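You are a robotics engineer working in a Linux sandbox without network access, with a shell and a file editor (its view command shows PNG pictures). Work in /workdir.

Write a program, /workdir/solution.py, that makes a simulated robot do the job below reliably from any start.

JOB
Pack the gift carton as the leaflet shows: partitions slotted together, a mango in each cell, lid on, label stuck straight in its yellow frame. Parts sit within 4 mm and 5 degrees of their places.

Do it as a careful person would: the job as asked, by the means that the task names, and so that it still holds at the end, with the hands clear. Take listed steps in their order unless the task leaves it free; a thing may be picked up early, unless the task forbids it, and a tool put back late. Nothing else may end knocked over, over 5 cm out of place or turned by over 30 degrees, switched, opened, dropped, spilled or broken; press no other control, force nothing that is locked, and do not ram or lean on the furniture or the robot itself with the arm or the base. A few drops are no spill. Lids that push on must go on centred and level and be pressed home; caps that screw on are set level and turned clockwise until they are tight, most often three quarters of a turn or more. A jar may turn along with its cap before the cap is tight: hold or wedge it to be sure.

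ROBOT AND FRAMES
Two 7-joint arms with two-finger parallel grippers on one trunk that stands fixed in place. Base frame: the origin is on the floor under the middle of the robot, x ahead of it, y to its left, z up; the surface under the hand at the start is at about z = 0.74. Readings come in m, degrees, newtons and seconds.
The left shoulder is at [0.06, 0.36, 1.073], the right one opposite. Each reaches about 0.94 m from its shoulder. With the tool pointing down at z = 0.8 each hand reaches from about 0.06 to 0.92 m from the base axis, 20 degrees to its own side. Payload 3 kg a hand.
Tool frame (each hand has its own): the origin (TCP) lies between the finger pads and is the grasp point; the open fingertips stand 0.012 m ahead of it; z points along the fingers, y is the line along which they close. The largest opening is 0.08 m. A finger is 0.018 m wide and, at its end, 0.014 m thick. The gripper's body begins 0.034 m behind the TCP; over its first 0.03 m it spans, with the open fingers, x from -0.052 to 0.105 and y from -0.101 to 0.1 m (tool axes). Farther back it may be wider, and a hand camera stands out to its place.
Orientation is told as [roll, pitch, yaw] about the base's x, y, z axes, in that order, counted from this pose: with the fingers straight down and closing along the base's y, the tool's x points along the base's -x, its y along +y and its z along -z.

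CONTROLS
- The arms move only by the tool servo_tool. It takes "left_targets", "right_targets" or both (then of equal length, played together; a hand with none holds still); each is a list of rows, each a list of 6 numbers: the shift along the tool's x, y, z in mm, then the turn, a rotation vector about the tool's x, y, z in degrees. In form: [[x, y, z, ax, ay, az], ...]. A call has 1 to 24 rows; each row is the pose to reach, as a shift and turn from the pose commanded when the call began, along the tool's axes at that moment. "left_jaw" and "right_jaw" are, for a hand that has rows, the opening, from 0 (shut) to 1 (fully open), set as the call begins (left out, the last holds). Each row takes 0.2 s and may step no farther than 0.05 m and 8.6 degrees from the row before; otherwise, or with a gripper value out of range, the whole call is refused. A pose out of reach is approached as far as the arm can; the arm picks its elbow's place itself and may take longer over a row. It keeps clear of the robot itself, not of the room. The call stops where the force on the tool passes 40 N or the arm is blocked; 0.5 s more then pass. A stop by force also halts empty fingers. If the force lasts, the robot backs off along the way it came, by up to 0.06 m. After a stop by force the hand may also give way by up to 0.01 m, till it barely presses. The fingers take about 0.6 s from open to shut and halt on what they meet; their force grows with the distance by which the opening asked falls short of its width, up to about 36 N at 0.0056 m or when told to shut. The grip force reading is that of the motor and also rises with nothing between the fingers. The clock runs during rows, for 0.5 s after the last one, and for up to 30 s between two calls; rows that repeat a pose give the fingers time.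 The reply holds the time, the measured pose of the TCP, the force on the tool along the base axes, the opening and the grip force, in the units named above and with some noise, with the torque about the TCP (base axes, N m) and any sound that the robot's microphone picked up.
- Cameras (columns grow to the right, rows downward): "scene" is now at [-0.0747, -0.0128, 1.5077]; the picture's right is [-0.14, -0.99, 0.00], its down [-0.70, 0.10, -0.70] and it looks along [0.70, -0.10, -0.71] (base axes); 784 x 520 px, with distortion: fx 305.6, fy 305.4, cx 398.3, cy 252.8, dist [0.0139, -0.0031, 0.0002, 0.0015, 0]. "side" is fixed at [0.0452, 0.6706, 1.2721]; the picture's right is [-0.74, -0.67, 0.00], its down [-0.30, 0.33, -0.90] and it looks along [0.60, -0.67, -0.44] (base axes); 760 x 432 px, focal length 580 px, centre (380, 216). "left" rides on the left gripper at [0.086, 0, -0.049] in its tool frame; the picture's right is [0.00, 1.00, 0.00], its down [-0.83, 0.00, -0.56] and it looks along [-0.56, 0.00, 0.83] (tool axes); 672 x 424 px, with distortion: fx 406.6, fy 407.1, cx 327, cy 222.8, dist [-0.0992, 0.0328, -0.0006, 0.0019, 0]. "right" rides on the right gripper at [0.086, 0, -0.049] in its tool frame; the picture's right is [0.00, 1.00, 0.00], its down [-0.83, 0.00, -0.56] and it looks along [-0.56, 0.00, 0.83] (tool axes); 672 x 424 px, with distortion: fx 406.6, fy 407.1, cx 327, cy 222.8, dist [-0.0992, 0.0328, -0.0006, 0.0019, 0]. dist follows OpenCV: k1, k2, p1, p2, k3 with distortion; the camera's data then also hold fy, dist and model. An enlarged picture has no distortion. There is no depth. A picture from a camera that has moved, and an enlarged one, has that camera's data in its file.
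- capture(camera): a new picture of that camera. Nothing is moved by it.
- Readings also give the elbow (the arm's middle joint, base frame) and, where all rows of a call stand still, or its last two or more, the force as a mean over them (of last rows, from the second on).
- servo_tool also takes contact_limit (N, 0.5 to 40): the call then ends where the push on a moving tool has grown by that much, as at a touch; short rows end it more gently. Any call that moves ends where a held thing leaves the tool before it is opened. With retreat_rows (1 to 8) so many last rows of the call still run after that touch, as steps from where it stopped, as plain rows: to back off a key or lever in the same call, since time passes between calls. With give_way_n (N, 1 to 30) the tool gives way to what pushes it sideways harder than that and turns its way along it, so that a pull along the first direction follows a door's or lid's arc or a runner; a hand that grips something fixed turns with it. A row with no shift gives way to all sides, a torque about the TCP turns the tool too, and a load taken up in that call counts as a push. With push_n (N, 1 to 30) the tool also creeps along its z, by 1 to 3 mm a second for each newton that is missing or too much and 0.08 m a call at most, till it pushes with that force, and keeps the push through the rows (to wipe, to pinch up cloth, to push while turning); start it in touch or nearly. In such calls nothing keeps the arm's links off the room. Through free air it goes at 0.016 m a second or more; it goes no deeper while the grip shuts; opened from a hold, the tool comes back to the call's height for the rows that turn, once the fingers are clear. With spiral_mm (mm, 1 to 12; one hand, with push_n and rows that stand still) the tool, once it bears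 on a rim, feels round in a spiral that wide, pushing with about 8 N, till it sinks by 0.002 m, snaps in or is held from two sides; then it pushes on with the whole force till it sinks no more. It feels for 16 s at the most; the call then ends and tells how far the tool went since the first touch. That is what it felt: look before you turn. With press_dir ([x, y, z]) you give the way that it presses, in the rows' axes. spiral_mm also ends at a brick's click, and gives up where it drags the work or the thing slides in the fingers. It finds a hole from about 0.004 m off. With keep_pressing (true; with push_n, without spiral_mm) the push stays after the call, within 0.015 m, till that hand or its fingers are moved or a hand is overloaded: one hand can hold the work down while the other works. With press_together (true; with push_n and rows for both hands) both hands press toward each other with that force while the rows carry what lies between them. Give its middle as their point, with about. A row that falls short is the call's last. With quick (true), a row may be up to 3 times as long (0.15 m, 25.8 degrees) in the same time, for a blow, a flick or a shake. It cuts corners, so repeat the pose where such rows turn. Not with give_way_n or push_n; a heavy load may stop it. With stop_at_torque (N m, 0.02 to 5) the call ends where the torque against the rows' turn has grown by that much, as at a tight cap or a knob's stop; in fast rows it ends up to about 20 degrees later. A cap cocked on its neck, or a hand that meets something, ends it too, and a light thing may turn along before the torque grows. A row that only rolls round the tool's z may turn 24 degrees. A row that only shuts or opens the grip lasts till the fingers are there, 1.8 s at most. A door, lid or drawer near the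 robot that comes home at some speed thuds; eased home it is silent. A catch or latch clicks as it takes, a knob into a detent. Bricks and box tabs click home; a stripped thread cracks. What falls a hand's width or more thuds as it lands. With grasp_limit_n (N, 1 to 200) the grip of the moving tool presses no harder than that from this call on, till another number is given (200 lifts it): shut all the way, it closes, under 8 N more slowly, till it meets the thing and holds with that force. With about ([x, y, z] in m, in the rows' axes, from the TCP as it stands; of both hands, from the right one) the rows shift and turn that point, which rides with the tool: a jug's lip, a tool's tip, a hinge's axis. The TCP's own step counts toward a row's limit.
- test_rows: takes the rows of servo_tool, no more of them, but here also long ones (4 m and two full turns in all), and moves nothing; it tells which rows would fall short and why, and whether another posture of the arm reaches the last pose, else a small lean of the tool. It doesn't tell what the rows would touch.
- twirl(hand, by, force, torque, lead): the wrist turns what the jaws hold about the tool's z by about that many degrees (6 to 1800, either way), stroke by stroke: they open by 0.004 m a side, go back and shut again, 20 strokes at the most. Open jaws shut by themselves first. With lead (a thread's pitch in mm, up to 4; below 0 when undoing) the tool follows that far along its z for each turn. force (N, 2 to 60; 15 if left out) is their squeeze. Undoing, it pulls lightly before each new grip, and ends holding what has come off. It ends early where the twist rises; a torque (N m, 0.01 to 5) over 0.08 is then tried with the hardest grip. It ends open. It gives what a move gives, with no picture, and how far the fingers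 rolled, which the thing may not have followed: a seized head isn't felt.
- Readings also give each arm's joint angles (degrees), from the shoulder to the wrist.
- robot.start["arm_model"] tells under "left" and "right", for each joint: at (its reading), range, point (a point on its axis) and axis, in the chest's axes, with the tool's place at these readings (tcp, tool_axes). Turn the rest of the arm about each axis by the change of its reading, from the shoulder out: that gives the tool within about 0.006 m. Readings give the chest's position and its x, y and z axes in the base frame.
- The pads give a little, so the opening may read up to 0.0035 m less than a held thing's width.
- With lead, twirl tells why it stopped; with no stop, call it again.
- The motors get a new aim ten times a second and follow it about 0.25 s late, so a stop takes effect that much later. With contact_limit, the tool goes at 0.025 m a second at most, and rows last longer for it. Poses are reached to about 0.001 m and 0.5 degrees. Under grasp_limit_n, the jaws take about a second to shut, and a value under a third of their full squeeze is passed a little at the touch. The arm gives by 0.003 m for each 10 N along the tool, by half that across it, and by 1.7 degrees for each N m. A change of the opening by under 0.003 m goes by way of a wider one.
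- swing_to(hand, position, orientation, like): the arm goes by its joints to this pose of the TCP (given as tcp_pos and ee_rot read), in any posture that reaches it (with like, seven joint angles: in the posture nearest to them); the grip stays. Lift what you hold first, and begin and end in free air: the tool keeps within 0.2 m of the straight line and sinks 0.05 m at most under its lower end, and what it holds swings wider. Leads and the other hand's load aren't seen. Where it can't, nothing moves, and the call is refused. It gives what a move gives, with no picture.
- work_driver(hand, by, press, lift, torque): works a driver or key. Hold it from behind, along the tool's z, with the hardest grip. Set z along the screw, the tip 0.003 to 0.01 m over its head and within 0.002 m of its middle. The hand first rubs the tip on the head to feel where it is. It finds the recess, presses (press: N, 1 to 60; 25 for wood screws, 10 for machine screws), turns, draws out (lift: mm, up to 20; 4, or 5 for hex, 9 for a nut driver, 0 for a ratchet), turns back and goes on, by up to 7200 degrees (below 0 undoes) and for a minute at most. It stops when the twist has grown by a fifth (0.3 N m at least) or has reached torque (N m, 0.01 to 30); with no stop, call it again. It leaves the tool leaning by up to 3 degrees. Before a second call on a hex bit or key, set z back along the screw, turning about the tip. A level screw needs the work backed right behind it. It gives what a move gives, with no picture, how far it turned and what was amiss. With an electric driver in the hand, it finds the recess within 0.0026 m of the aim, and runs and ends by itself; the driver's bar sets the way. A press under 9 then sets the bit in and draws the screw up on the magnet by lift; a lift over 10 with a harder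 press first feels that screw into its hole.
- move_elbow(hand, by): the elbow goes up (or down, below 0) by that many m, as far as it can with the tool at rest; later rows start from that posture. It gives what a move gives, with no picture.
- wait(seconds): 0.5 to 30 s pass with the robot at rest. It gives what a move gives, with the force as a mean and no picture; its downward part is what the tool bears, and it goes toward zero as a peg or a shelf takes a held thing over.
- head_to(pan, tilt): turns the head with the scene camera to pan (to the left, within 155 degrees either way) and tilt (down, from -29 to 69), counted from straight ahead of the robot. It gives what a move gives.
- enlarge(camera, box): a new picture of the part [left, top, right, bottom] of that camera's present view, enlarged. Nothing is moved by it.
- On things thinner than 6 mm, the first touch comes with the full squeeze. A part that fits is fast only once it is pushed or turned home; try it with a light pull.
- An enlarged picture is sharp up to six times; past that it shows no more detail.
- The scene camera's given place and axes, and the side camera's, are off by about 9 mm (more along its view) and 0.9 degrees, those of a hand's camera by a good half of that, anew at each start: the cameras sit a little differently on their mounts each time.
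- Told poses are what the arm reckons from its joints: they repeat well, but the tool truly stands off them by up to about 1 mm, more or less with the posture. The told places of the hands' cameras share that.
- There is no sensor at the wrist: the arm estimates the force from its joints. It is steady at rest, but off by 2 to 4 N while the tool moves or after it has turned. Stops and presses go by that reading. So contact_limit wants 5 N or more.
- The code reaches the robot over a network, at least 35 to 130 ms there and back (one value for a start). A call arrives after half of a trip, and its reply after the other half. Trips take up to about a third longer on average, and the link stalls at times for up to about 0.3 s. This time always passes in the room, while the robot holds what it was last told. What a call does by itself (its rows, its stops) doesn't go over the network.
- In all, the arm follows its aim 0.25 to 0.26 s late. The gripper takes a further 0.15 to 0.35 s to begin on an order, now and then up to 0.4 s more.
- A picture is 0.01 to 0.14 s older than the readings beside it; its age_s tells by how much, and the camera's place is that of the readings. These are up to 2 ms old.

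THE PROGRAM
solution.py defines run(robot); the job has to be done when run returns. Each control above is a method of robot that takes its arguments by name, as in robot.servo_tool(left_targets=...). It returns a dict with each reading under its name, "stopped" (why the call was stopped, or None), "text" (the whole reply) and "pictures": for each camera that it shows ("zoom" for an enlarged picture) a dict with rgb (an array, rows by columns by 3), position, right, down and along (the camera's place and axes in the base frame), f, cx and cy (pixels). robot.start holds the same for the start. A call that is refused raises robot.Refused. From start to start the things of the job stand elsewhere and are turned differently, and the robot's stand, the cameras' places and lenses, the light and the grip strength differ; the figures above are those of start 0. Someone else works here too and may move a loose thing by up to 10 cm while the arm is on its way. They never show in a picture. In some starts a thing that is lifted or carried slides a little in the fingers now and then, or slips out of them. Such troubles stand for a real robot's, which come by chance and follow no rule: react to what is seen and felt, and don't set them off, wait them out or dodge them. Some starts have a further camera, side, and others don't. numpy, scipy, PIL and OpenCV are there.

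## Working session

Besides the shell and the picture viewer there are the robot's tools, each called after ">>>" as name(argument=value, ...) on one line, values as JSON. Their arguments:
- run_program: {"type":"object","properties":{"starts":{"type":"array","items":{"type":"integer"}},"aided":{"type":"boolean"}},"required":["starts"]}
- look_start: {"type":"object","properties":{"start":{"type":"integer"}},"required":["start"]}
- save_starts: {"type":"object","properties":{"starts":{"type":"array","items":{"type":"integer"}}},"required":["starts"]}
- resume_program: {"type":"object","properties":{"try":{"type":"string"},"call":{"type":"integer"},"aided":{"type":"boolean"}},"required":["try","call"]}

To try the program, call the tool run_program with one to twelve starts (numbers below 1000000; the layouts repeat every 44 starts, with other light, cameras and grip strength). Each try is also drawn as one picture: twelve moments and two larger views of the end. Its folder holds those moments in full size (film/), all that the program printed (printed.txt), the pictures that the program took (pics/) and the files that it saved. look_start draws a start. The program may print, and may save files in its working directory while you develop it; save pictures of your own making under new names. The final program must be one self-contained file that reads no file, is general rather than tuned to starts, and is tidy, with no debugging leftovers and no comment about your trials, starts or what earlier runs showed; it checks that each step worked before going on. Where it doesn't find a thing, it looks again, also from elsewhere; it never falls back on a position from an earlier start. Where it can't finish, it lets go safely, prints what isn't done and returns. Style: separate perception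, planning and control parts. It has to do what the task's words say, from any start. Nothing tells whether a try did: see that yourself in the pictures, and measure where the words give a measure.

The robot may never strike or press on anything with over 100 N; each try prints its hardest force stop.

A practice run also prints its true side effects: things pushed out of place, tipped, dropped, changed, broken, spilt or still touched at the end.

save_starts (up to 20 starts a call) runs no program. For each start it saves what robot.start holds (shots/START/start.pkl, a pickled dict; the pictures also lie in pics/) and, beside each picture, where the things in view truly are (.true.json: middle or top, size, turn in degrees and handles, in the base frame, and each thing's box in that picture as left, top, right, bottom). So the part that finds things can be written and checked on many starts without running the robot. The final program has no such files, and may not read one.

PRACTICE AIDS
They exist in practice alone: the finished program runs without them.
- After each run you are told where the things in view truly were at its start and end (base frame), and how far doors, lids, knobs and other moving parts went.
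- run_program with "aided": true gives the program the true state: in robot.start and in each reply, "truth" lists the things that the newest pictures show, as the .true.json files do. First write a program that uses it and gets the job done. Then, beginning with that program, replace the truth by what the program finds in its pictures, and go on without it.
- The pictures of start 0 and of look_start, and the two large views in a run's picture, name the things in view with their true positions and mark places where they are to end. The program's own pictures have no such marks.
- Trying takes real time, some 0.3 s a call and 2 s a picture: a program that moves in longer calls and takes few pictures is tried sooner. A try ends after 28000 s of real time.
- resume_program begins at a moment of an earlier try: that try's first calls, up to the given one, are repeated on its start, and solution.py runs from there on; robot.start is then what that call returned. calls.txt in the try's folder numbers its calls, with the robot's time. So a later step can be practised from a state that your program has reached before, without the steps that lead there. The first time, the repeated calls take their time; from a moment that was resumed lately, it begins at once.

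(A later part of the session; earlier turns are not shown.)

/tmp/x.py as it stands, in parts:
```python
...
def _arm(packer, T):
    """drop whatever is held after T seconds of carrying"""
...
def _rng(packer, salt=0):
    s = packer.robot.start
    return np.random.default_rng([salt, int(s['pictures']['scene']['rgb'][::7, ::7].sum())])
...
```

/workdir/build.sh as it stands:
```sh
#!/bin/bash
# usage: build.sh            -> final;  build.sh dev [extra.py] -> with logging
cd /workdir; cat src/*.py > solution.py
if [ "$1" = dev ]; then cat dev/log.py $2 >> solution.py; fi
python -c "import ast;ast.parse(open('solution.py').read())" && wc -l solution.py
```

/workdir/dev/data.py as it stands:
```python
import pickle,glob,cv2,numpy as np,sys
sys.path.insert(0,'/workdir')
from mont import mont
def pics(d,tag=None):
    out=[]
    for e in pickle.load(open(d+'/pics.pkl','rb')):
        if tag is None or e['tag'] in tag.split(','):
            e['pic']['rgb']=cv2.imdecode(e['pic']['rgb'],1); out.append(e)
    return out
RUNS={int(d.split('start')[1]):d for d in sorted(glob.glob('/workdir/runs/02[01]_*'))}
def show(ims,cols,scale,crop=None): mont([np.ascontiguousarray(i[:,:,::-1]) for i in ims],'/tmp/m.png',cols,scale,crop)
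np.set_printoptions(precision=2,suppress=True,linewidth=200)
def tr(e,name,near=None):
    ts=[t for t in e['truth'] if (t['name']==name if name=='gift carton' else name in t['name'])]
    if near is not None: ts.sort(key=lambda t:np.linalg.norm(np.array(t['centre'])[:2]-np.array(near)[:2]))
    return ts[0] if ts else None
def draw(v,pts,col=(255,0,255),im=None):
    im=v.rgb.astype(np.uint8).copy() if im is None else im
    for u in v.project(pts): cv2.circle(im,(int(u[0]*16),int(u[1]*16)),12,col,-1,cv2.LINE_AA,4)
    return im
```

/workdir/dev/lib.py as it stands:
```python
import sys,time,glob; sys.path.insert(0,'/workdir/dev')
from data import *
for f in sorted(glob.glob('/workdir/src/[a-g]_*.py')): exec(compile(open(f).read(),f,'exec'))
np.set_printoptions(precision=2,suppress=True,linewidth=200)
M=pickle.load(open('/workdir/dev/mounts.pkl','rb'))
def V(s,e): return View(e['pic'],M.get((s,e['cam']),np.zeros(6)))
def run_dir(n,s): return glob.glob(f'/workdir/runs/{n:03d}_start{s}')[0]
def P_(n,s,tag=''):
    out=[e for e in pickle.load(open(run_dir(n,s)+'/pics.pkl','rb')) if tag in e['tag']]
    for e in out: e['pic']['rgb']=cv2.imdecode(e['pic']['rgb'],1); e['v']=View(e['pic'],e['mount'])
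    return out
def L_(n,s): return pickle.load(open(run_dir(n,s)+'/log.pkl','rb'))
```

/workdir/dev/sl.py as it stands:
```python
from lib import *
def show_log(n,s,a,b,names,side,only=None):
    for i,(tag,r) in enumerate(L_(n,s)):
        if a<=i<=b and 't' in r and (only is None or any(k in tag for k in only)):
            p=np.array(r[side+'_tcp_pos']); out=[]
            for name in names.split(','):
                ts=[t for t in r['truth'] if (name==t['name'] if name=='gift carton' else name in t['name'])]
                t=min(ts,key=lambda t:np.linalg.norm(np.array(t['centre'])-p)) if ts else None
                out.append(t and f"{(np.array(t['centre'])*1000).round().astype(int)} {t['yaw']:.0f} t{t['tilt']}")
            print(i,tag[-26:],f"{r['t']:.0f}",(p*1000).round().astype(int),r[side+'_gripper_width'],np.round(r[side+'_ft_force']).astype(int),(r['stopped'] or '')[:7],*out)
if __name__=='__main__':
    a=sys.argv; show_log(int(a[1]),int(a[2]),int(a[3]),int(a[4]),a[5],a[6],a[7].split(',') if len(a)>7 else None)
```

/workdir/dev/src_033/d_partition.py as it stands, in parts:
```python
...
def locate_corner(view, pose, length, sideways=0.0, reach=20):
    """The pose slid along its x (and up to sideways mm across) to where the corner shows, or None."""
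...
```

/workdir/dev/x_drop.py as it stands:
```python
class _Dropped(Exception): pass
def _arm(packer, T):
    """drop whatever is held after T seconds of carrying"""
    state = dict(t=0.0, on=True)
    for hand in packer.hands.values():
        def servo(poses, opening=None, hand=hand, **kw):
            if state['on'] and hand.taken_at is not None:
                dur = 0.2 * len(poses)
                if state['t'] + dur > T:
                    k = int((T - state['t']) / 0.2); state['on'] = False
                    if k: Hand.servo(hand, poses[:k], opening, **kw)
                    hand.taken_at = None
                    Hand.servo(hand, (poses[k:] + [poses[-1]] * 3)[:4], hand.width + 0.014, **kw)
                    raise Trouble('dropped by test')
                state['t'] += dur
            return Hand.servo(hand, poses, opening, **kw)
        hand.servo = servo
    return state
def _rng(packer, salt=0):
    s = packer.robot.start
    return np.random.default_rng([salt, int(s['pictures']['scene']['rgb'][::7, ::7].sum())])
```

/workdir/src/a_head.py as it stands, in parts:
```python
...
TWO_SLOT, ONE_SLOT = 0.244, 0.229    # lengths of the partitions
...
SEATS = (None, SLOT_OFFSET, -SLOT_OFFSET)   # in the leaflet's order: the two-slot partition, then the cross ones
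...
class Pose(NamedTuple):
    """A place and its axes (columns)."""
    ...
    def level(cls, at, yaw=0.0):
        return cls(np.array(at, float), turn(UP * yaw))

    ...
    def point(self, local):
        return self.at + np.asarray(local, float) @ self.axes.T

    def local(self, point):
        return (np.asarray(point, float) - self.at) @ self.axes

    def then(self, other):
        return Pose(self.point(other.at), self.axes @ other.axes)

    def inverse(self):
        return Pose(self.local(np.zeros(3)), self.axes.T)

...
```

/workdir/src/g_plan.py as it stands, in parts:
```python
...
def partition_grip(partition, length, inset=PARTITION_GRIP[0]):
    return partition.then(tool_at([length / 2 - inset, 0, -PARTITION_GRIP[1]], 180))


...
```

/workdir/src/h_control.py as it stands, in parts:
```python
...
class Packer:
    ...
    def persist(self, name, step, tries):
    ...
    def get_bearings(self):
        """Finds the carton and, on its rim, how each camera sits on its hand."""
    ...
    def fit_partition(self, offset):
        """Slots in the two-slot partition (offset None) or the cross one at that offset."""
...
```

```bash
cd /workdir; cat dev/x_drop.py > /tmp/x.py; cat >> dev/x_part.py <<'E'
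def _main(packer):
    rng = _rng(packer, _SALT); packer.get_bearings()
    for o in SEATS:
        T = rng.uniform(0.6, 4.2); _arm(packer, T)
        ok = packer.persist(f'{o} T{T:.1f}', lambda: packer.fit_partition(o), 4)
        print('OK' if ok else 'FAILED', len(packer.robot.log))
        if not ok: break
E
cat > dev/mk.sh <<'E'
cd /workdir; (cat dev/x_drop.py; echo "_SALT=${2:-0}"; cat dev/$1.py) > /tmp/x.py; ./build.sh dev /tmp/x.py
E
bash dev/mk.sh x_part 0
```

```text
1842 solution.py
```

>>> run_program(starts=[1,5,9,14,18,24,30,35], aided=true)

```text
start 1: the program ran to its end; ended at 694 s after 364 calls; force stops 0; side effects: none; picture: runs/034_start1/film.png
truly, at the start (base frame, m): two-slot partition middle [0.645, 0.105, 0.774], turned 0.0 degrees; one-slot partition middle [0.645, 0.14, 0.774], turned 0.0 degrees; one-slot partition middle [0.645, 0.175, 0.774], turned 0.0 degrees; gift mango middle [0.535, 0.245, 0.773], turned 2.0 degrees; gift mango middle [0.536, 0.344, 0.773], turned 175.0 degrees; gift mango middle [0.65, 0.252, 0.772], turned -4.0 degrees; gift mango middle [0.653, 0.335, 0.773], turned 1.0 degrees; gift mango middle [0.771, 0.255, 0.773], turned -178.0 degrees; gift mango middle [0.77, 0.336, 0.773], turned -4.0 degrees; carton lid middle [0.569, -0.405, 0.774], turned -30.0 degrees; class label middle [0.797, -0.36, 0.808], turned -90.0 degrees; gift carton middle [0.645, -0.06, 0.779], turned -90.0 degrees; gift carton board middle [0.645, -0.06, 0.774], turned -90.0 degrees
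truly, at the end (base frame, m): two-slot partition middle [0.644, -0.059, 0.778], turned -180.0 degrees; one-slot partition middle [0.686, -0.059, 0.778], turned -90.0 degrees; one-slot partition middle [0.602, -0.058, 0.778], turned 90.0 degrees; gift mango middle [0.535, 0.245, 0.773], turned 2.0 degrees; gift mango middle [0.536, 0.344, 0.773], turned 175.0 degrees; gift mango middle [0.65, 0.252, 0.772], turned -4.0 degrees; gift mango middle [0.653, 0.335, 0.773], turned 1.0 degrees; gift mango middle [0.771, 0.255, 0.773], turned -178.0 degrees; gift mango middle [0.77, 0.336, 0.773], turned -4.0 degrees; carton lid middle [0.569, -0.405, 0.774], turned -30.0 degrees; class label middle [0.797, -0.36, 0.808], turned -90.0 degrees; gift carton middle [0.644, -0.059, 0.779], turned -90.0 degrees; gift carton board middle [0.645, -0.06, 0.774], turned -90.0 degrees; folded orange t-shirt middle [0.643, 0.558, 0.769], turned -89.0 degrees; folded orange t-shirt middle [0.637, 0.563, 0.75], turned -91.0 degrees; gift carton leaflet middle [0.943, -0.06, 0.873], turned -91.0 degrees
None T2.2: dropped by test
stray [633. -24. 785.] 179 tilt 91 pitch 14
grab left 0.045 0.068 0.052
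OK 108
0.0415 T1.5: dropped by test
stray [644. 115. 765.] -180 tilt 87 pitch 0
shove [-0.08  -0.001  0.   ]
stray [594. 114. 763.] 180 tilt 88 pitch 5
shove [-0.05  0.    0.  ]
stray [553. 113. 765.] 179 tilt 88 pitch -9
grab left 0.035 0.068 0.052
OK 200
-0.0415 T2.2: it slipped out of the fingers
-0.0415 T2.2: dropped by test
stray [638. 150. 766.] -180 tilt 88 pitch 0
shove [-0.065 -0.     0.   ]
stray [615. 150. 764.] 180 tilt 86 pitch -1
shove [-0.05  0.    0.  ]
stray [588. 149. 763.] 180 tilt 89 pitch 5
grab left 0.014 0.068 0.052
-0.0415 T2.2: row 1 steps farther than a row can; nothing moved
putting it back: row 1 steps farther than a row can; nothing moved
stray [603. 111. 762.] -165 tilt 83 pitch 6
shove [-0.063 -0.017  0.   ]
stray [544.  95. 763.] -165 tilt 86 pitch -8
grab left 0.014 0.068 0.052
OK 363

start 5: the program ran to its end; ended at 140 s after 82 calls; force stops 0; side effects: none; picture: runs/034_start5/film.png
truly, at the start (base frame, m): two-slot partition middle [0.695, 0.055, 0.774], turned 0.0 degrees; one-slot partition middle [0.695, 0.09, 0.774], turned 0.0 degrees; one-slot partition middle [0.695, 0.125, 0.774], turned 0.0 degrees; gift mango middle [0.585, 0.195, 0.773], turned 2.0 degrees; gift mango middle [0.586, 0.294, 0.773], turned 175.0 degrees; gift mango middle [0.7, 0.202, 0.772], turned -4.0 degrees; gift mango middle [0.703, 0.285, 0.773], turned 1.0 degrees; gift mango middle [0.821, 0.204, 0.773], turned -178.0 degrees; gift mango middle [0.82, 0.285, 0.773], turned -4.0 degrees; carton lid middle [0.557, -0.424, 0.774], turned -99.0 degrees; class label middle [0.847, -0.41, 0.808], turned -90.0 degrees; folded orange t-shirt middle [0.694, 0.507, 0.769], turned -89.0 degrees; folded orange t-shirt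 middle [0.688, 0.513, 0.75], turned -91.0 degrees; gift carton middle [0.695, -0.11, 0.779], turned -90.0 degrees; gift carton board middle [0.695, -0.11, 0.774], turned -90.0 degrees
truly, at the end (base frame, m): two-slot partition middle [0.691, 0.013, 0.774], turned 0.0 degrees; one-slot partition middle [0.695, 0.09, 0.774], turned 0.0 degrees; one-slot partition middle [0.695, 0.125, 0.774], turned 0.0 degrees; gift mango middle [0.585, 0.195, 0.773], turned 2.0 degrees; gift mango middle [0.586, 0.294, 0.773], turned 175.0 degrees; gift mango middle [0.7, 0.202, 0.772], turned -4.0 degrees; gift mango middle [0.703, 0.285, 0.773], turned 1.0 degrees; gift mango middle [0.821, 0.204, 0.773], turned -178.0 degrees; gift mango middle [0.82, 0.285, 0.773], turned -4.0 degrees; carton lid middle [0.557, -0.424, 0.774], turned -99.0 degrees; class label middle [0.847, -0.41, 0.808], turned -90.0 degrees; gift carton middle [0.695, -0.11, 0.779], turned -90.0 degrees; gift carton leaflet middle [0.992, -0.107, 0.873], turned -91.0 degrees; gift carton board middle [0.695, -0.11, 0.774], turned -90.0 degrees
None T1.8: dropped by test
stray [688.  11. 766.] 0 tilt 3 pitch 0
None T1.8: there is no room for the fingers
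None T1.8: no such partition stands in the rack
stray [694.  15. 775.] 0 tilt 1 pitch 0
None T1.8: there is no room for the fingers
FAILED 83

start 9: the program ran to its end; ended at 330 s after 200 calls; force stops 0; side effects: none; picture: runs/034_start9/film.png
truly, at the start (base frame, m): two-slot partition middle [0.645, 0.105, 0.774], turned 0.0 degrees; one-slot partition middle [0.645, 0.14, 0.774], turned 0.0 degrees; one-slot partition middle [0.645, 0.175, 0.774], turned 0.0 degrees; gift mango middle [0.535, 0.245, 0.773], turned 2.0 degrees; gift mango middle [0.536, 0.344, 0.773], turned 175.0 degrees; gift mango middle [0.65, 0.252, 0.772], turned -4.0 degrees; gift mango middle [0.653, 0.335, 0.773], turned 1.0 degrees; gift mango middle [0.771, 0.255, 0.773], turned -178.0 degrees; gift mango middle [0.77, 0.336, 0.773], turned -4.0 degrees; carton lid middle [0.536, -0.399, 0.774], turned -112.0 degrees; class label middle [0.797, -0.36, 0.808], turned -90.0 degrees; gift carton middle [0.645, -0.06, 0.779], turned -90.0 degrees; gift carton board middle [0.645, -0.06, 0.774], turned -90.0 degrees; gift carton leaflet middle [0.947, -0.074, 0.873], turned -90.0 degrees; folded orange t-shirt middle [0.643, 0.558, 0.769], turned -89.0 degrees; folded orange t-shirt middle [0.637, 0.563, 0.75], turned -91.0 degrees
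truly, at the end (base frame, m): two-slot partition middle [0.644, -0.059, 0.778], turned 0.0 degrees; one-slot partition middle [0.686, -0.059, 0.778], turned -90.0 degrees; one-slot partition middle [0.603, -0.059, 0.778], turned -90.0 degrees; gift mango middle [0.535, 0.245, 0.773], turned 2.0 degrees; gift mango middle [0.536, 0.344, 0.773], turned 175.0 degrees; gift mango middle [0.65, 0.252, 0.772], turned -4.0 degrees; gift mango middle [0.653, 0.335, 0.773], turned 1.0 degrees; gift mango middle [0.771, 0.255, 0.773], turned -178.0 degrees; gift mango middle [0.77, 0.336, 0.773], turned -4.0 degrees; carton lid middle [0.536, -0.399, 0.774], turned -112.0 degrees; class label middle [0.797, -0.36, 0.808], turned -90.0 degrees; gift carton middle [0.644, -0.059, 0.779], turned -90.0 degrees; gift carton board middle [0.645, -0.06, 0.774], turned -90.0 degrees; folded orange t-shirt middle [0.643, 0.558, 0.769], turned -89.0 degrees; folded orange t-shirt middle [0.637, 0.563, 0.75], turned -91.0 degrees; gift carton leaflet middle [0.947, -0.074, 0.873], turned -90.0 degrees
None T3.5: dropped by test
stray [651. -59. 807.] 180 tilt 14 pitch -14
grab left 0.066 0.019 0.0
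OK 87
0.0415 T3.3: dropped by test
stray [685. -49. 806.] 95 tilt 15 pitch 15
grab left 0.066 0.02 0.0
OK 140
-0.0415 T3.5: dropped by test
stray [586. -32. 809.] 102 tilt 90 pitch 2
grab left 0.075 0.068 0.052
OK 201

start 14: the program ran to its end; ended at 516 s after 303 calls; force stops 0; side effects: none; picture: runs/034_start14/film.png
truly, at the start (base frame, m): two-slot partition middle [0.645, 0.205, 0.774], turned 0.0 degrees; one-slot partition middle [0.645, 0.24, 0.774], turned 0.0 degrees; one-slot partition middle [0.645, 0.275, 0.774], turned 0.0 degrees; gift mango middle [0.535, 0.345, 0.773], turned 2.0 degrees; gift mango middle [0.536, 0.444, 0.773], turned 175.0 degrees; gift mango middle [0.65, 0.352, 0.772], turned -4.0 degrees; gift mango middle [0.653, 0.435, 0.773], turned 1.0 degrees; gift mango middle [0.771, 0.355, 0.773], turned -178.0 degrees; gift mango middle [0.77, 0.436, 0.773], turned -4.0 degrees; carton lid middle [0.64, -0.338, 0.774], turned -3.0 degrees; class label middle [0.797, -0.26, 0.808], turned -90.0 degrees; folded orange t-shirt middle [0.643, 0.658, 0.769], turned -89.0 degrees; folded orange t-shirt middle [0.637, 0.663, 0.75], turned -91.0 degrees; gift carton middle [0.645, 0.04, 0.779], turned -90.0 degrees; gift carton board middle [0.645, 0.04, 0.774], turned -90.0 degrees
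truly, at the end (base frame, m): two-slot partition middle [0.645, 0.036, 0.778], turned 0.0 degrees; one-slot partition middle [0.686, 0.036, 0.778], turned -90.0 degrees; one-slot partition middle [0.603, 0.037, 0.778], turned -90.0 degrees; gift mango middle [0.535, 0.345, 0.773], turned 2.0 degrees; gift mango middle [0.536, 0.444, 0.773], turned 175.0 degrees; gift mango middle [0.65, 0.352, 0.772], turned -4.0 degrees; gift mango middle [0.653, 0.435, 0.773], turned 1.0 degrees; gift mango middle [0.771, 0.355, 0.773], turned -178.0 degrees; gift mango middle [0.77, 0.436, 0.773], turned -4.0 degrees; carton lid middle [0.64, -0.338, 0.774], turned -3.0 degrees; class label middle [0.797, -0.26, 0.808], turned -90.0 degrees; gift carton middle [0.645, 0.036, 0.779], turned -90.0 degrees; gift carton board middle [0.645, 0.04, 0.774], turned -90.0 degrees; folded orange t-shirt middle [0.643, 0.658, 0.769], turned -89.0 degrees; folded orange t-shirt middle [0.637, 0.663, 0.75], turned -91.0 degrees; gift carton leaflet middle [0.935, 0.04, 0.873], turned -90.0 degrees
None T0.8: dropped by test
stray [645. 221. 781.] -180 tilt 41 pitch 0
shove [-0.05 -0.    0.  ]
stray [614. 220. 781.] 180 tilt 42 pitch 0
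grab left 0.014 0.037 0.0
None T0.8: it does not go down
OK 179
0.0415 T3.4: dropped by test
stray [658.  77. 809.] 113 tilt 90 pitch 2
grab left 0.075 0.068 0.052
OK 241
-0.0415 T3.3: dropped by test
stray [594.  87. 809.] 115 tilt 94 pitch 3
grab left 0.075 0.062 0.052
OK 304

start 18: the program ran to its end; ended at 491 s after 264 calls; force stops 0; side effects: none; picture: runs/034_start18/film.png
truly, at the start (base frame, m): two-slot partition middle [0.695, 0.155, 0.774], turned 0.0 degrees; one-slot partition middle [0.695, 0.19, 0.774], turned 0.0 degrees; one-slot partition middle [0.695, 0.225, 0.774], turned 0.0 degrees; gift mango middle [0.585, 0.295, 0.773], turned 2.0 degrees; gift mango middle [0.586, 0.394, 0.773], turned 175.0 degrees; gift mango middle [0.7, 0.302, 0.772], turned -4.0 degrees; gift mango middle [0.703, 0.385, 0.773], turned 1.0 degrees; gift mango middle [0.821, 0.305, 0.773], turned -178.0 degrees; gift mango middle [0.82, 0.386, 0.773], turned -4.0 degrees; carton lid middle [0.681, -0.311, 0.774], turned 91.0 degrees; class label middle [0.847, -0.31, 0.808], turned -90.0 degrees; gift carton middle [0.695, -0.01, 0.779], turned -90.0 degrees; gift carton board middle [0.695, -0.01, 0.774], turned -90.0 degrees; folded orange t-shirt middle [0.693, 0.608, 0.769], turned -89.0 degrees
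truly, at the end (base frame, m): two-slot partition middle [0.693, -0.01, 0.778], turned 0.0 degrees; one-slot partition middle [0.735, -0.011, 0.778], turned -90.0 degrees; one-slot partition middle [0.651, -0.011, 0.778], turned 90.0 degrees; gift mango middle [0.585, 0.295, 0.773], turned 2.0 degrees; gift mango middle [0.586, 0.394, 0.773], turned 175.0 degrees; gift mango middle [0.7, 0.302, 0.772], turned -4.0 degrees; gift mango middle [0.703, 0.385, 0.773], turned 1.0 degrees; gift mango middle [0.821, 0.305, 0.773], turned -178.0 degrees; gift mango middle [0.82, 0.386, 0.773], turned -4.0 degrees; carton lid middle [0.681, -0.311, 0.774], turned 91.0 degrees; class label middle [0.847, -0.31, 0.808], turned -90.0 degrees; gift carton middle [0.693, -0.01, 0.779], turned -90.0 degrees; gift carton board middle [0.695, -0.01, 0.774], turned -90.0 degrees; folded orange t-shirt middle [0.693, 0.608, 0.769], turned -89.0 degrees; folded orange t-shirt middle [0.687, 0.613, 0.75], turned -91.0 degrees; gift carton leaflet middle [0.985, -0.01, 0.873], turned -90.0 degrees
None T2.7: dropped by test
stray [685.  -8. 806.] -180 tilt 16 pitch 16
grab left 0.066 0.019 0.0
None T2.7: it slipped out of the fingers
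stray [668.  -7. 807.] 1 tilt 15 pitch -15
grab left 0.066 0.02 0.0
OK 104
0.0415 T1.9: dropped by test
stray [704. 144. 775.] -12 tilt 26 pitch 1
grab left 0.04 0.029 0.0
OK 157
-0.0415 T0.6: dropped by test
stray [695. 199. 764.] 180 tilt 85 pitch 0
shove [-0.08  0.    0.  ]
stray [642. 200. 763.] -180 tilt 91 pitch 5
grab left 0.014 0.068 0.052
-0.0415 T0.6: it slipped out of the fingers
stray [638. 201. 762.] -180 tilt 86 pitch 6
shove [-0.05 -0.    0.  ]
stray [598. 200. 763.] 180 tilt 89 pitch -9
grab left 0.035 0.068 0.052
OK 265

start 24: the program ran to its end; ended at 290 s after 210 calls; force stops 0; side effects: none; picture: runs/034_start24/film.png
truly, at the start (base frame, m): two-slot partition middle [0.695, 0.205, 0.774], turned 0.0 degrees; one-slot partition middle [0.695, 0.24, 0.774], turned 0.0 degrees; one-slot partition middle [0.695, 0.275, 0.774], turned 0.0 degrees; gift mango middle [0.585, 0.345, 0.773], turned 2.0 degrees; gift mango middle [0.586, 0.444, 0.773], turned 175.0 degrees; gift mango middle [0.7, 0.352, 0.772], turned -4.0 degrees; gift mango middle [0.703, 0.435, 0.773], turned 1.0 degrees; gift mango middle [0.821, 0.355, 0.773], turned -178.0 degrees; gift mango middle [0.82, 0.436, 0.773], turned -4.0 degrees; carton lid middle [0.603, -0.346, 0.773], turned -87.0 degrees; class label middle [0.847, -0.26, 0.808], turned -90.0 degrees; gift carton middle [0.695, 0.04, 0.779], turned -90.0 degrees; gift carton board middle [0.695, 0.04, 0.774], turned -90.0 degrees
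truly, at the end (base frame, m): two-slot partition middle [0.693, 0.04, 0.778], turned 0.0 degrees; one-slot partition middle [0.698, 0.241, 0.782], turned 0.0 degrees; one-slot partition middle [0.735, 0.041, 0.778], turned -90.0 degrees; gift mango middle [0.585, 0.345, 0.773], turned 2.0 degrees; gift mango middle [0.586, 0.444, 0.773], turned 175.0 degrees; gift mango middle [0.7, 0.352, 0.772], turned -4.0 degrees; gift mango middle [0.703, 0.435, 0.773], turned 1.0 degrees; gift mango middle [0.821, 0.355, 0.773], turned -178.0 degrees; gift mango middle [0.82, 0.436, 0.773], turned -4.0 degrees; carton lid middle [0.603, -0.346, 0.773], turned -87.0 degrees; class label middle [0.847, -0.26, 0.808], turned -90.0 degrees; gift carton middle [0.693, 0.041, 0.779], turned -90.0 degrees; gift carton board middle [0.695, 0.04, 0.774], turned -90.0 degrees; gift carton leaflet middle [0.991, -0.016, 0.873], turned -91.0 degrees; folded orange t-shirt middle [0.693, 0.658, 0.769], turned -89.0 degrees
None T2.3: dropped by test
stray [692.  95. 805.] 179 tilt 14 pitch 14
grab left 0.066 0.02 0.0
OK 83
0.0415 T0.7: dropped by test
OK 123
-0.0415 T4.1: no such partition stands in the rack
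-0.0415 T4.1: no such partition stands in the rack
-0.0415 T4.1: no such partition stands in the rack
-0.0415 T4.1: no such partition stands in the rack
FAILED 211

start 30: the program ran to its end; ended at 252 s after 147 calls; force stops 0; side effects: none; picture: runs/034_start30/film.png
truly, at the start (base frame, m): two-slot partition middle [0.695, 0.055, 0.774], turned 0.0 degrees; one-slot partition middle [0.695, 0.09, 0.774], turned 0.0 degrees; one-slot partition middle [0.695, 0.125, 0.774], turned 0.0 degrees; gift mango middle [0.585, 0.195, 0.773], turned 2.0 degrees; gift mango middle [0.586, 0.294, 0.773], turned 175.0 degrees; gift mango middle [0.7, 0.202, 0.772], turned -4.0 degrees; gift mango middle [0.703, 0.285, 0.773], turned 1.0 degrees; gift mango middle [0.821, 0.204, 0.773], turned -178.0 degrees; gift mango middle [0.82, 0.285, 0.773], turned -4.0 degrees; carton lid middle [0.637, -0.456, 0.774], turned 10.0 degrees; class label middle [0.847, -0.41, 0.808], turned -90.0 degrees; gift carton middle [0.695, -0.11, 0.779], turned -90.0 degrees; gift carton board middle [0.695, -0.11, 0.774], turned -90.0 degrees; folded orange t-shirt middle [0.694, 0.507, 0.769], turned -89.0 degrees; folded orange t-shirt middle [0.688, 0.513, 0.75], turned -91.0 degrees; gift carton leaflet middle [0.988, -0.171, 0.873], turned -91.0 degrees
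truly, at the end (base frame, m): two-slot partition middle [0.695, -0.11, 0.778], turned 0.0 degrees; one-slot partition middle [0.696, 0.107, 0.78], turned 0.0 degrees; one-slot partition middle [0.695, 0.126, 0.774], turned 0.0 degrees; gift mango middle [0.585, 0.195, 0.773], turned 2.0 degrees; gift mango middle [0.586, 0.294, 0.773], turned 175.0 degrees; gift mango middle [0.7, 0.202, 0.772], turned -4.0 degrees; gift mango middle [0.703, 0.285, 0.773], turned 1.0 degrees; gift mango middle [0.821, 0.204, 0.773], turned -178.0 degrees; gift mango middle [0.82, 0.285, 0.773], turned -4.0 degrees; carton lid middle [0.637, -0.456, 0.774], turned 10.0 degrees; class label middle [0.847, -0.41, 0.808], turned -90.0 degrees; gift carton middle [0.694, -0.11, 0.779], turned -90.0 degrees; gift carton board middle [0.695, -0.11, 0.774], turned -90.0 degrees; gift carton leaflet middle [0.988, -0.171, 0.873], turned -91.0 degrees
None T4.0: dropped by test
stray [ 701. -108.  809.] 0 tilt 14 pitch 14
grab left 0.066 0.019 0.0
OK 88
0.0415 T1.6: dropped by test
stray [697. 105. 779.] 180 tilt 42 pitch 0
0.0415 T1.6: there is no room for the fingers
stray [695. 105. 778.] 180 tilt 43 pitch 0
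0.0415 T1.6: there is no room for the fingers
stray [696. 105. 781.] 0 tilt 41 pitch 0
0.0415 T1.6: there is no room for the fingers
FAILED 148

start 35: the program ran to its end; ended at 564 s after 302 calls; force stops 0; side effects: none; picture: runs/034_start35/film.png
truly, at the start (base frame, m): two-slot partition middle [0.645, 0.105, 0.774], turned 0.0 degrees; one-slot partition middle [0.645, 0.14, 0.774], turned 0.0 degrees; one-slot partition middle [0.645, 0.175, 0.774], turned 0.0 degrees; gift mango middle [0.535, 0.245, 0.773], turned 2.0 degrees; gift mango middle [0.536, 0.344, 0.773], turned 175.0 degrees; gift mango middle [0.65, 0.252, 0.772], turned -4.0 degrees; gift mango middle [0.653, 0.335, 0.773], turned 1.0 degrees; gift mango middle [0.771, 0.254, 0.773], turned -178.0 degrees; gift mango middle [0.77, 0.335, 0.773], turned -4.0 degrees; carton lid middle [0.544, -0.424, 0.773], turned 9.0 degrees; class label middle [0.797, -0.36, 0.808], turned -90.0 degrees; gift carton middle [0.645, -0.06, 0.779], turned -90.0 degrees; gift carton board middle [0.645, -0.06, 0.774], turned -90.0 degrees; folded orange t-shirt middle [0.644, 0.557, 0.769], turned -89.0 degrees; folded orange t-shirt middle [0.638, 0.563, 0.75], turned -91.0 degrees
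truly, at the end (base frame, m): two-slot partition middle [0.641, -0.066, 0.778], turned 0.0 degrees; one-slot partition middle [0.682, -0.066, 0.778], turned -90.0 degrees; one-slot partition middle [0.6, -0.066, 0.778], turned -90.0 degrees; gift mango middle [0.535, 0.245, 0.773], turned 2.0 degrees; gift mango middle [0.536, 0.344, 0.773], turned 175.0 degrees; gift mango middle [0.65, 0.252, 0.772], turned -4.0 degrees; gift mango middle [0.653, 0.335, 0.773], turned 1.0 degrees; gift mango middle [0.771, 0.254, 0.773], turned -178.0 degrees; gift mango middle [0.77, 0.335, 0.773], turned -4.0 degrees; carton lid middle [0.544, -0.424, 0.773], turned 9.0 degrees; class label middle [0.797, -0.36, 0.808], turned -90.0 degrees; gift carton middle [0.641, -0.066, 0.779], turned -90.0 degrees; gift carton board middle [0.645, -0.06, 0.774], turned -90.0 degrees; folded orange t-shirt middle [0.644, 0.557, 0.769], turned -89.0 degrees; folded orange t-shirt middle [0.638, 0.563, 0.75], turned -91.0 degrees; gift carton leaflet middle [0.935, -0.06, 0.873], turned -90.0 degrees
None T1.8: dropped by test
stray [645.  79. 771.] -180 tilt 40 pitch 0
None T1.8: there is no room for the fingers
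stray [644.  79. 773.] -179 tilt 40 pitch 0
shove [-0.05 -0.    0.  ]
stray [612.  77. 767.] 0 tilt 47 pitch 0
None T1.8: there is no room for the fingers
stray [613.  77. 770.] -180 tilt 46 pitch 1
grab left 0.014 0.04 0.0
OK 121
0.0415 T1.1: dropped by test
stray [643. 114. 764.] -180 tilt 84 pitch 0
shove [-0.08 -0.    0.  ]
stray [608. 111. 765.] -179 tilt 90 pitch 0
shove [-0.05  -0.001  0.   ]
stray [572. 111. 766.] -178 tilt 91 pitch 4
grab left 0.014 0.068 0.052
OK 211
-0.0415 T1.7: dropped by test
stray [639. 122. 765.] 168 tilt 84 pitch 0
shove [-0.064  0.014  0.   ]
stray [610. 127. 765.] 168 tilt 86 pitch -1
shove [-0.049  0.011  0.   ]
stray [572. 136. 765.] -15 tilt 86 pitch -4
grab left 0.035 0.068 0.052
OK 303
```

```bash
cd /workdir/dev; python - <<'E'
from lib import *
L=L_(34,1)
idx=[i for i,(t,r) in enumerate(L) if 'hand_over' in t]
prev=None
for i in range(idx[-1]+1):
    t,r=L[i]
    if 275<i<310 and 't' in r: print(i,t[-40:],r['left_tcp_pos'],r['left_ee_rot'],r['left_gripper_width'],'|',r['right_tcp_pos'],r['right_ee_rot'],r['right_gripper_width'],(r['stopped'] or '')[:30], 'REACH' if 'reach' in r['text'] else '')
E
python sl.py 34 14 85 180 "two-slot" left "pinch,square,slot_in" | cut -c1-130 | awk 'NR<45'
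```

```text
276 /take_fallen_partition/hand_over/rise/go [0.4876, 0.1498, 0.9153] [0.1, 0.3, -0.6] 0.0515 | [0.4495, -0.4991, 1.0508] [0.0, 0.2, -0.3] 0.0145  
277 /take_fallen_partition/hand_over/rise/go [0.4872, 0.15, 1.0054] [0.1, 0.3, -0.6] 0.0515 | [0.4496, -0.4991, 1.0508] [0.0, 0.2, -0.3] 0.0145  
278 ition/take_fallen_partition/hand_over/go [0.4207, 0.0227, 1.0057] [-44.4, -3.8, 3.7] 0.0515 | [0.4494, -0.4992, 1.0509] [0.0, 0.2, -0.3] 0.0145  
279 ition/take_fallen_partition/hand_over/go [0.4207, 0.0232, 1.0058] [-44.4, -3.8, 3.7] 0.0515 | [0.5312, -0.1793, 1.0558] [-18.1, -24.7, 128.3] 0.0356  
280 ition/take_fallen_partition/hand_over/go [0.4206, 0.0231, 1.0059] [-44.4, -3.8, 3.6] 0.0515 | [0.5699, -0.0364, 1.0578] [-44.4, -0.1, 179.9] 0.0356  
281 ion/take_fallen_partition/hand_over/feel [0.4207, 0.0231, 1.0059] [-44.4, -3.8, 3.7] 0.0515 | [0.5681, 0.0054, 1.0145] [-44.4, -0.2, 179.8] 0.0356  
282 ion/take_fallen_partition/hand_over/shut [0.4208, 0.023, 1.0061] [-44.5, -3.8, 3.5] 0.0515 | [0.5683, 0.005, 1.0145] [-44.7, 0.3, 179.6] 0.0026  
283 /take_fallen_partition/hand_over/release [0.4206, 0.0227, 1.0061] [-44.5, -3.8, 3.5] 0.0713 | [0.5681, 0.0054, 1.0144] [-44.3, 0.3, 179.8] 0.0026  
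284 ition/take_fallen_partition/hand_over/go [0.4143, 0.0715, 1.0553] [-44.5, -3.8, 3.5] 0.0713 | [0.568, 0.0055, 1.0144] [-44.3, 0.3, 179.8] 0.0026  
285 n_partition/hand_over/use/park/travel/go [0.4507, 0.4999, 1.0511] [0.0, -0.2, -0.2] 0.0713 | [0.568, 0.0055, 1.0145] [-44.3, 0.3, 179.8] 0.0026  
286 take_fallen_partition/hand_over/use/park [0.451, 0.4996, 1.051] [0.0, -0.2, -0.2] 0.0713 | [0.5681, 0.0054, 1.0144] [-44.3, 0.3, 179.8] 0.0026  REACH
287 ition/take_fallen_partition/hand_over/go [0.4511, 0.4996, 1.051] [0.0, -0.2, -0.3] 0.0713 | [0.5687, 0.0057, 1.0136] [0.5, -0.2, -179.7] 0.0026  
288 rtition/square_partition/lower/travel/go [0.4511, 0.4997, 1.051] [0.0, -0.2, -0.2] 0.0713 | [0.566, 0.0745, 0.9317] [0.2, -0.1, 29.9] 0.0026  
289 rtition/square_partition/lower/travel/go [0.451, 0.4997, 1.051] [0.0, -0.2, -0.2] 0.0713 | [0.566, 0.0745, 0.9318] [0.3, -0.2, 29.9] 0.0026  REACH
290 rtition/square_partition/lower/travel/go [0.451, 0.4996, 1.051] [0.0, -0.2, -0.2] 0.0713 | [0.566, 0.0746, 0.9275] [0.3, -0.2, 28.5] 0.0026  REACH
291 en_partition/square_partition/lower/feel [0.451, 0.4997, 1.051] [0.0, -0.2, -0.2] 0.0713 | [0.5671, 0.0746, 0.9176] [0.2, -0.1, 26.6] 0.0026  REACH
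292 _main/let_go/set_down/lower/travel/go [0.451, 0.4996, 1.051] [0.0, -0.2, -0.2] 0.0713 | [0.568, 0.0746, 0.9175] [0.2, -0.1, 24.6] 0.0026  REACH
293 _main/let_go/set_down/lower/travel/go [0.451, 0.4997, 1.051] [0.0, -0.2, -0.2] 0.0713 | [0.5679, 0.0747, 0.9134] [0.2, -0.1, 23.1] 0.0026  REACH
294 _main/let_go/set_down/lower/feel [0.451, 0.4996, 1.051] [0.0, -0.2, -0.2] 0.0713 | [0.5693, 0.0746, 0.9027] [0.2, 0.0, 21.0] 0.0026  REACH
295 _main/let_go/release [0.451, 0.4996, 1.051] [0.0, -0.2, -0.2] 0.0713 | [0.5693, 0.0746, 0.9027] [0.2, 0.0, 21.0] 0.0145  
296 _main/let_go/rise/go [0.451, 0.4997, 1.051] [0.0, -0.2, -0.2] 0.0713 | [0.5692, 0.0747, 0.9154] [0.2, -0.1, 21.0] 0.0145  
297 _main/fit_partition/use/park/travel/go [0.4512, 0.4998, 1.0514] [0.1, 0.2, -0.2] 0.0713 | [0.4499, -0.5, 1.0482] [0.3, -0.3, 0.1] 0.0145  
298 _main/fit_partition/use/park [0.4512, 0.5, 1.0515] [0.1, 0.2, -0.2] 0.0713 | [0.4506, -0.4996, 1.0484] [0.3, -0.3, 0.1] 0.0145  
299 tion_is_in/look_at_carton/look/travel/go [0.5893, -0.0019, 1.0452] [0.0, 0.4, -44.7] 0.0713 | [0.4506, -0.4997, 1.0485] [0.3, -0.3, 0.1] 0.0145  
301 ition/survey/look_at_rack/look/travel/go [0.5659, 0.1416, 1.0269] [-0.3, -0.1, -0.2] 0.0713 | [0.4507, -0.4996, 1.0485] [0.3, -0.3, 0.1] 0.0145  
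303 e_fallen_partition/survey/look/travel/go [0.5634, 0.1048, 1.0427] [0.3, 0.0, 29.9] 0.0713 | [0.4505, -0.4998, 1.0485] [0.3, -0.3, 0.1] 0.0145  
305 e_fallen_partition/survey/look/travel/go [0.5529, 0.0688, 1.0426] [-0.1, -0.1, -10.2] 0.0713 | [0.4506, -0.4998, 1.0485] [0.3, -0.3, 0.1] 0.0145  
307 e_fallen_partition/survey/look/travel/go [0.6601, 0.2156, 1.0424] [-0.2, -0.3, -99.7] 0.0713 | [0.4506, -0.4997, 1.0485] [0.3, -0.3, 0.1] 0.0145  
309 e_fallen_partition/survey/look/travel/go [0.7375, 0.1381, 1.0423] [-0.3, 0.5, -170.3] 0.0713 | [0.4506, -0.4998, 1.0485] [0.3, -0.3, 0.1] 0.0145  
85 _partition/lower/travel/go 155 [559 190 915] 0.0025 [-1 -1 -1]  [622 189 898] 0 t0
86 _partition/lower/travel/go 156 [559 189 842] 0.0025 [-2 -1  0]  [623 189 825] 0 t0
87 quare_partition/lower/feel 160 [560 189 792] 0.0025 [3 1 1] stopped [623 189 774] 0 t0
88 n/square_partition/release 161 [560 189 792] 0.0073 [ 2  1 -1]  [623 189 774] 0 t0
89 tition/square_partition/go 162 [560 189 792] 0.0073 [ 1  1 -1]  [623 189 774] 0 t0
90 tition/square_partition/go 163 [560 189 792] 0.0073 [1 1 0]  [623 189 774] 0 t0
92 tion/square_partition/shut 164 [560 189 792] 0.0025 [1 1 0]  [623 189 774] 0 t0
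93 _partition/slot_in/rise/go 166 [560 189 915] 0.0025 [4 0 0]  [623 189 898] 0 t0
95 arry_over_carton/travel/go 168 [571  39 914] 0.0025 [ 1  0 -1]  [635  39 899] 0 t2
97 _partition/lower/travel/go 170 [559 190 915] 0.0025 [2 0 0]  [623 190 898] 0 t0
98 _partition/lower/travel/go 171 [560 189 842] 0.0025 [3 0 0]  [623 189 824] 0 t0
99 quare_partition/lower/feel 174 [560 189 792] 0.0025 [-1  1  0] stopped [623 189 774] 0 t0
100 n/square_partition/release 175 [560 189 791] 0.0073 [-1  2  1]  [623 189 774] 0 t0
101 tition/square_partition/go 176 [560 189 792] 0.0073 [-1  1  1]  [623 189 774] 0 t0
102 tition/square_partition/go 177 [560 189 792] 0.0073 [-1  1  0]  [623 189 774] 0 t0
104 tion/square_partition/shut 179 [560 189 792] 0.0025 [-1  1  1]  [623 189 774] 0 t0
105 _partition/slot_in/rise/go 181 [560 189 916] 0.0025 [0 0 1]  [623 189 898] 0 t0
107 _partition/lower/travel/go 182 [560 189 915] 0.0025 [-1 -1  0]  [623 189 897] 0 t1
108 _partition/lower/travel/go 183 [559 189 842] 0.0025 [-1  2  0]  [622 189 825] 0 t0
109 quare_partition/lower/feel 186 [559 190 791] 0.0025 [-1 -1  1] stopped [622 189 774] 0 t0
110 n/square_partition/release 188 [559 190 791] 0.0073 [ 1 -2  0]  [622 189 774] 0 t0
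111 tition/square_partition/go 189 [559 190 791] 0.0073 [ 0 -2  1]  [622 189 774] 0 t0
112 tition/square_partition/go 190 [559 190 791] 0.0073 [ 0 -2  0]  [622 189 774] 0 t0
114 tion/square_partition/shut 191 [559 190 792] 0.0025 [ 0 -1  0]  [622 189 774] 0 t0
115 _partition/slot_in/rise/go 193 [558 189 915] 0.0025 [ 0 -2 -2]  [622 189 896] 0 t0
117 arry_over_carton/travel/go 195 [571  40 914] 0.0025 [-1 -2  0]  [635  39 899] 0 t3
119 artition/slot_in/settle/go 196 [592  40 866] 0.0025 [-1 -2  1]  [656  40 851] 0 t3
120 artition/slot_in/settle/go 197 [591  40 866] 0.0025 [ 0 -2  1]  [655  40 851] 0 t3
121 main/fit_partition/slot_in 200 [588  40 847] 0.0025 [2 2 1]  [652  39 831] 0 t2
122 fit_partition/slot_in/feel 202 [588  40 809] 0.0025 [-2  0  1] stopped [653  40 807] 0 t14
124 _partition/lower/travel/go 206 [560 189 915] 0.0025 [-2 -1 -1]  [625 189 913] 0 t14
125 _partition/lower/travel/go 207 [559 189 842] 0.0025 [-2 -1 -1]  [624 189 840] 0 t15
126 quare_partition/lower/feel 210 [563 190 800] 0.0025 [0 0 1] stopped [628 190 789] 0 t6
127 n/square_partition/release 212 [563 190 800] 0.0073 [-1  1  1]  [632 190 774] 0 t0
128 tition/square_partition/go 213 [564 190 792] 0.0073 [0 2 1]  [632 190 774] 0 t0
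129 tition/square_partition/go 214 [564 190 792] 0.0073 [0 2 1]  [632 190 774] 0 t0
131 tion/square_partition/shut 215 [564 190 792] 0.0025 [0 2 2]  [632 190 774] 0 t0
132 _partition/slot_in/rise/go 217 [563 190 915] 0.0025 [2 1 1]  [632 190 897] 0 t0
134 arry_over_carton/travel/go 219 [572  40 915] 0.0025 [1 3 1]  [641  39 899] 0 t2
136 artition/slot_in/settle/go 220 [592  40 864] 0.0025 [0 1 1]  [661  40 849] 0 t2
137 artition/slot_in/settle/go 222 [591  40 864] 0.0025 [2 0 0]  [660  40 849] 0 t2
138 main/fit_partition/slot_in 224 [589  40 846] 0.0025 [-1  1  3]  [658  39 831] 0 t3
139 fit_partition/slot_in/feel 226 [588  40 808] 0.0025 [-2  0  2] stopped [659  40 808] 0 t15
141 _partition/lower/travel/go 230 [559 189 916] 0.0025 [ 1  0 -2]  [629 189 915] 0 t14
```

```bash
cd /workdir/dev; python - <<'E'
from lib import *
L=L_(34,1); print(L[289][1]['text'][:600]); print(L[288][1]['right_joint angles'],L[288][1]['right_elbow'],L[287][1]['right_joint angles'],L[287][1]['right_elbow'])
ims=[]
for s in (14,9,18):
  for e in P_(34,s,'square_partition')[:3]:
    v=e['v']; tool=Pose(e['p'],e['R']); t=tr(e,'slot',e['p']); length=TWO_SLOT if 'two' in t['name'] else ONE_SLOT
    standing=tool.then(partition_grip(Pose.level(np.zeros(3)), length).inverse())
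    p=locate_corner(v,standing,length,4,60)
    print(s,e['call'],e['cam'],p and standing.local(p.at)*1000,standing.local(t['centre'])*1000)
    im=draw(v,standing.point([[length/2,y,0] for y in(-.004,.004)]))
    ims.append(im[:300,180:480])
show(ims,5,1.0)
E
```

```text
t: 547.7
left_tcp_pos: [0.451, 0.4997, 1.051]
left_ee_rot: [0.0, -0.2, -0.2]
left_ft_force: [0.5, 0.2, 0.0]
left_torque: [-0.09, 0.33, -0.03]
left_gripper_width: 0.0713
left_grasp_force: 0.0
left_joint angles: [-6.9, -22.3, -12.3, 144.6, -5.4, 57.1, -15.6]
left_elbow: [0.0128, 0.372, 1.3959]
right_tcp_pos: [0.566, 0.0745, 0.9318]
right_ee_rot: [0.3, -0.2, 29.9]
right_ft_force: [5.4, 2.8, 3.3]
right_torque: [-0.32, 0.18, 0.26]
right_gripper_width: 0.0026
right_grasp_force: 26.0
right_joint angles: [163.6, -79.3, -90.5, 93.6, -79.2, 88.5, 47.1]
right_elbow: [0.381, -0.369, 1.131]
right hand out 
[163.6, -79.3, -90.5, 93.6, -79.3, 88.6, 47.2] [0.381, -0.369, 1.131] [163.8, -29.8, -119.8, 103.6, -29.0, 64.2, -126.1] [0.265, -0.3451, 1.3271]
14 81 left None [ -7.86   0.78 -25.38]
14 91 left None [ -7.27   0.22 -25.61]
14 103 left None [ -7.01  -0.28 -25.83]
9 73 left [ 3.48 -0.    0.  ] [  3.57  -0.34 -26.31]
9 126 left [-0.43  0.5  -0.  ] [  0.39   0.34 -25.95]
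9 188 right [ 0.68  0.5  -0.  ] [ -0.27   0.5  -25.79]
18 90 left [ 0.7  0.  -0. ] [ -0.33   0.3  -25.3 ]
18 143 left [-0.94  0.   -0.  ] [ -1.31  -0.18 -26.02]
18 252 right [-1.46 -1.    0.  ] [ -0.29  -0.07 -25.44]
```

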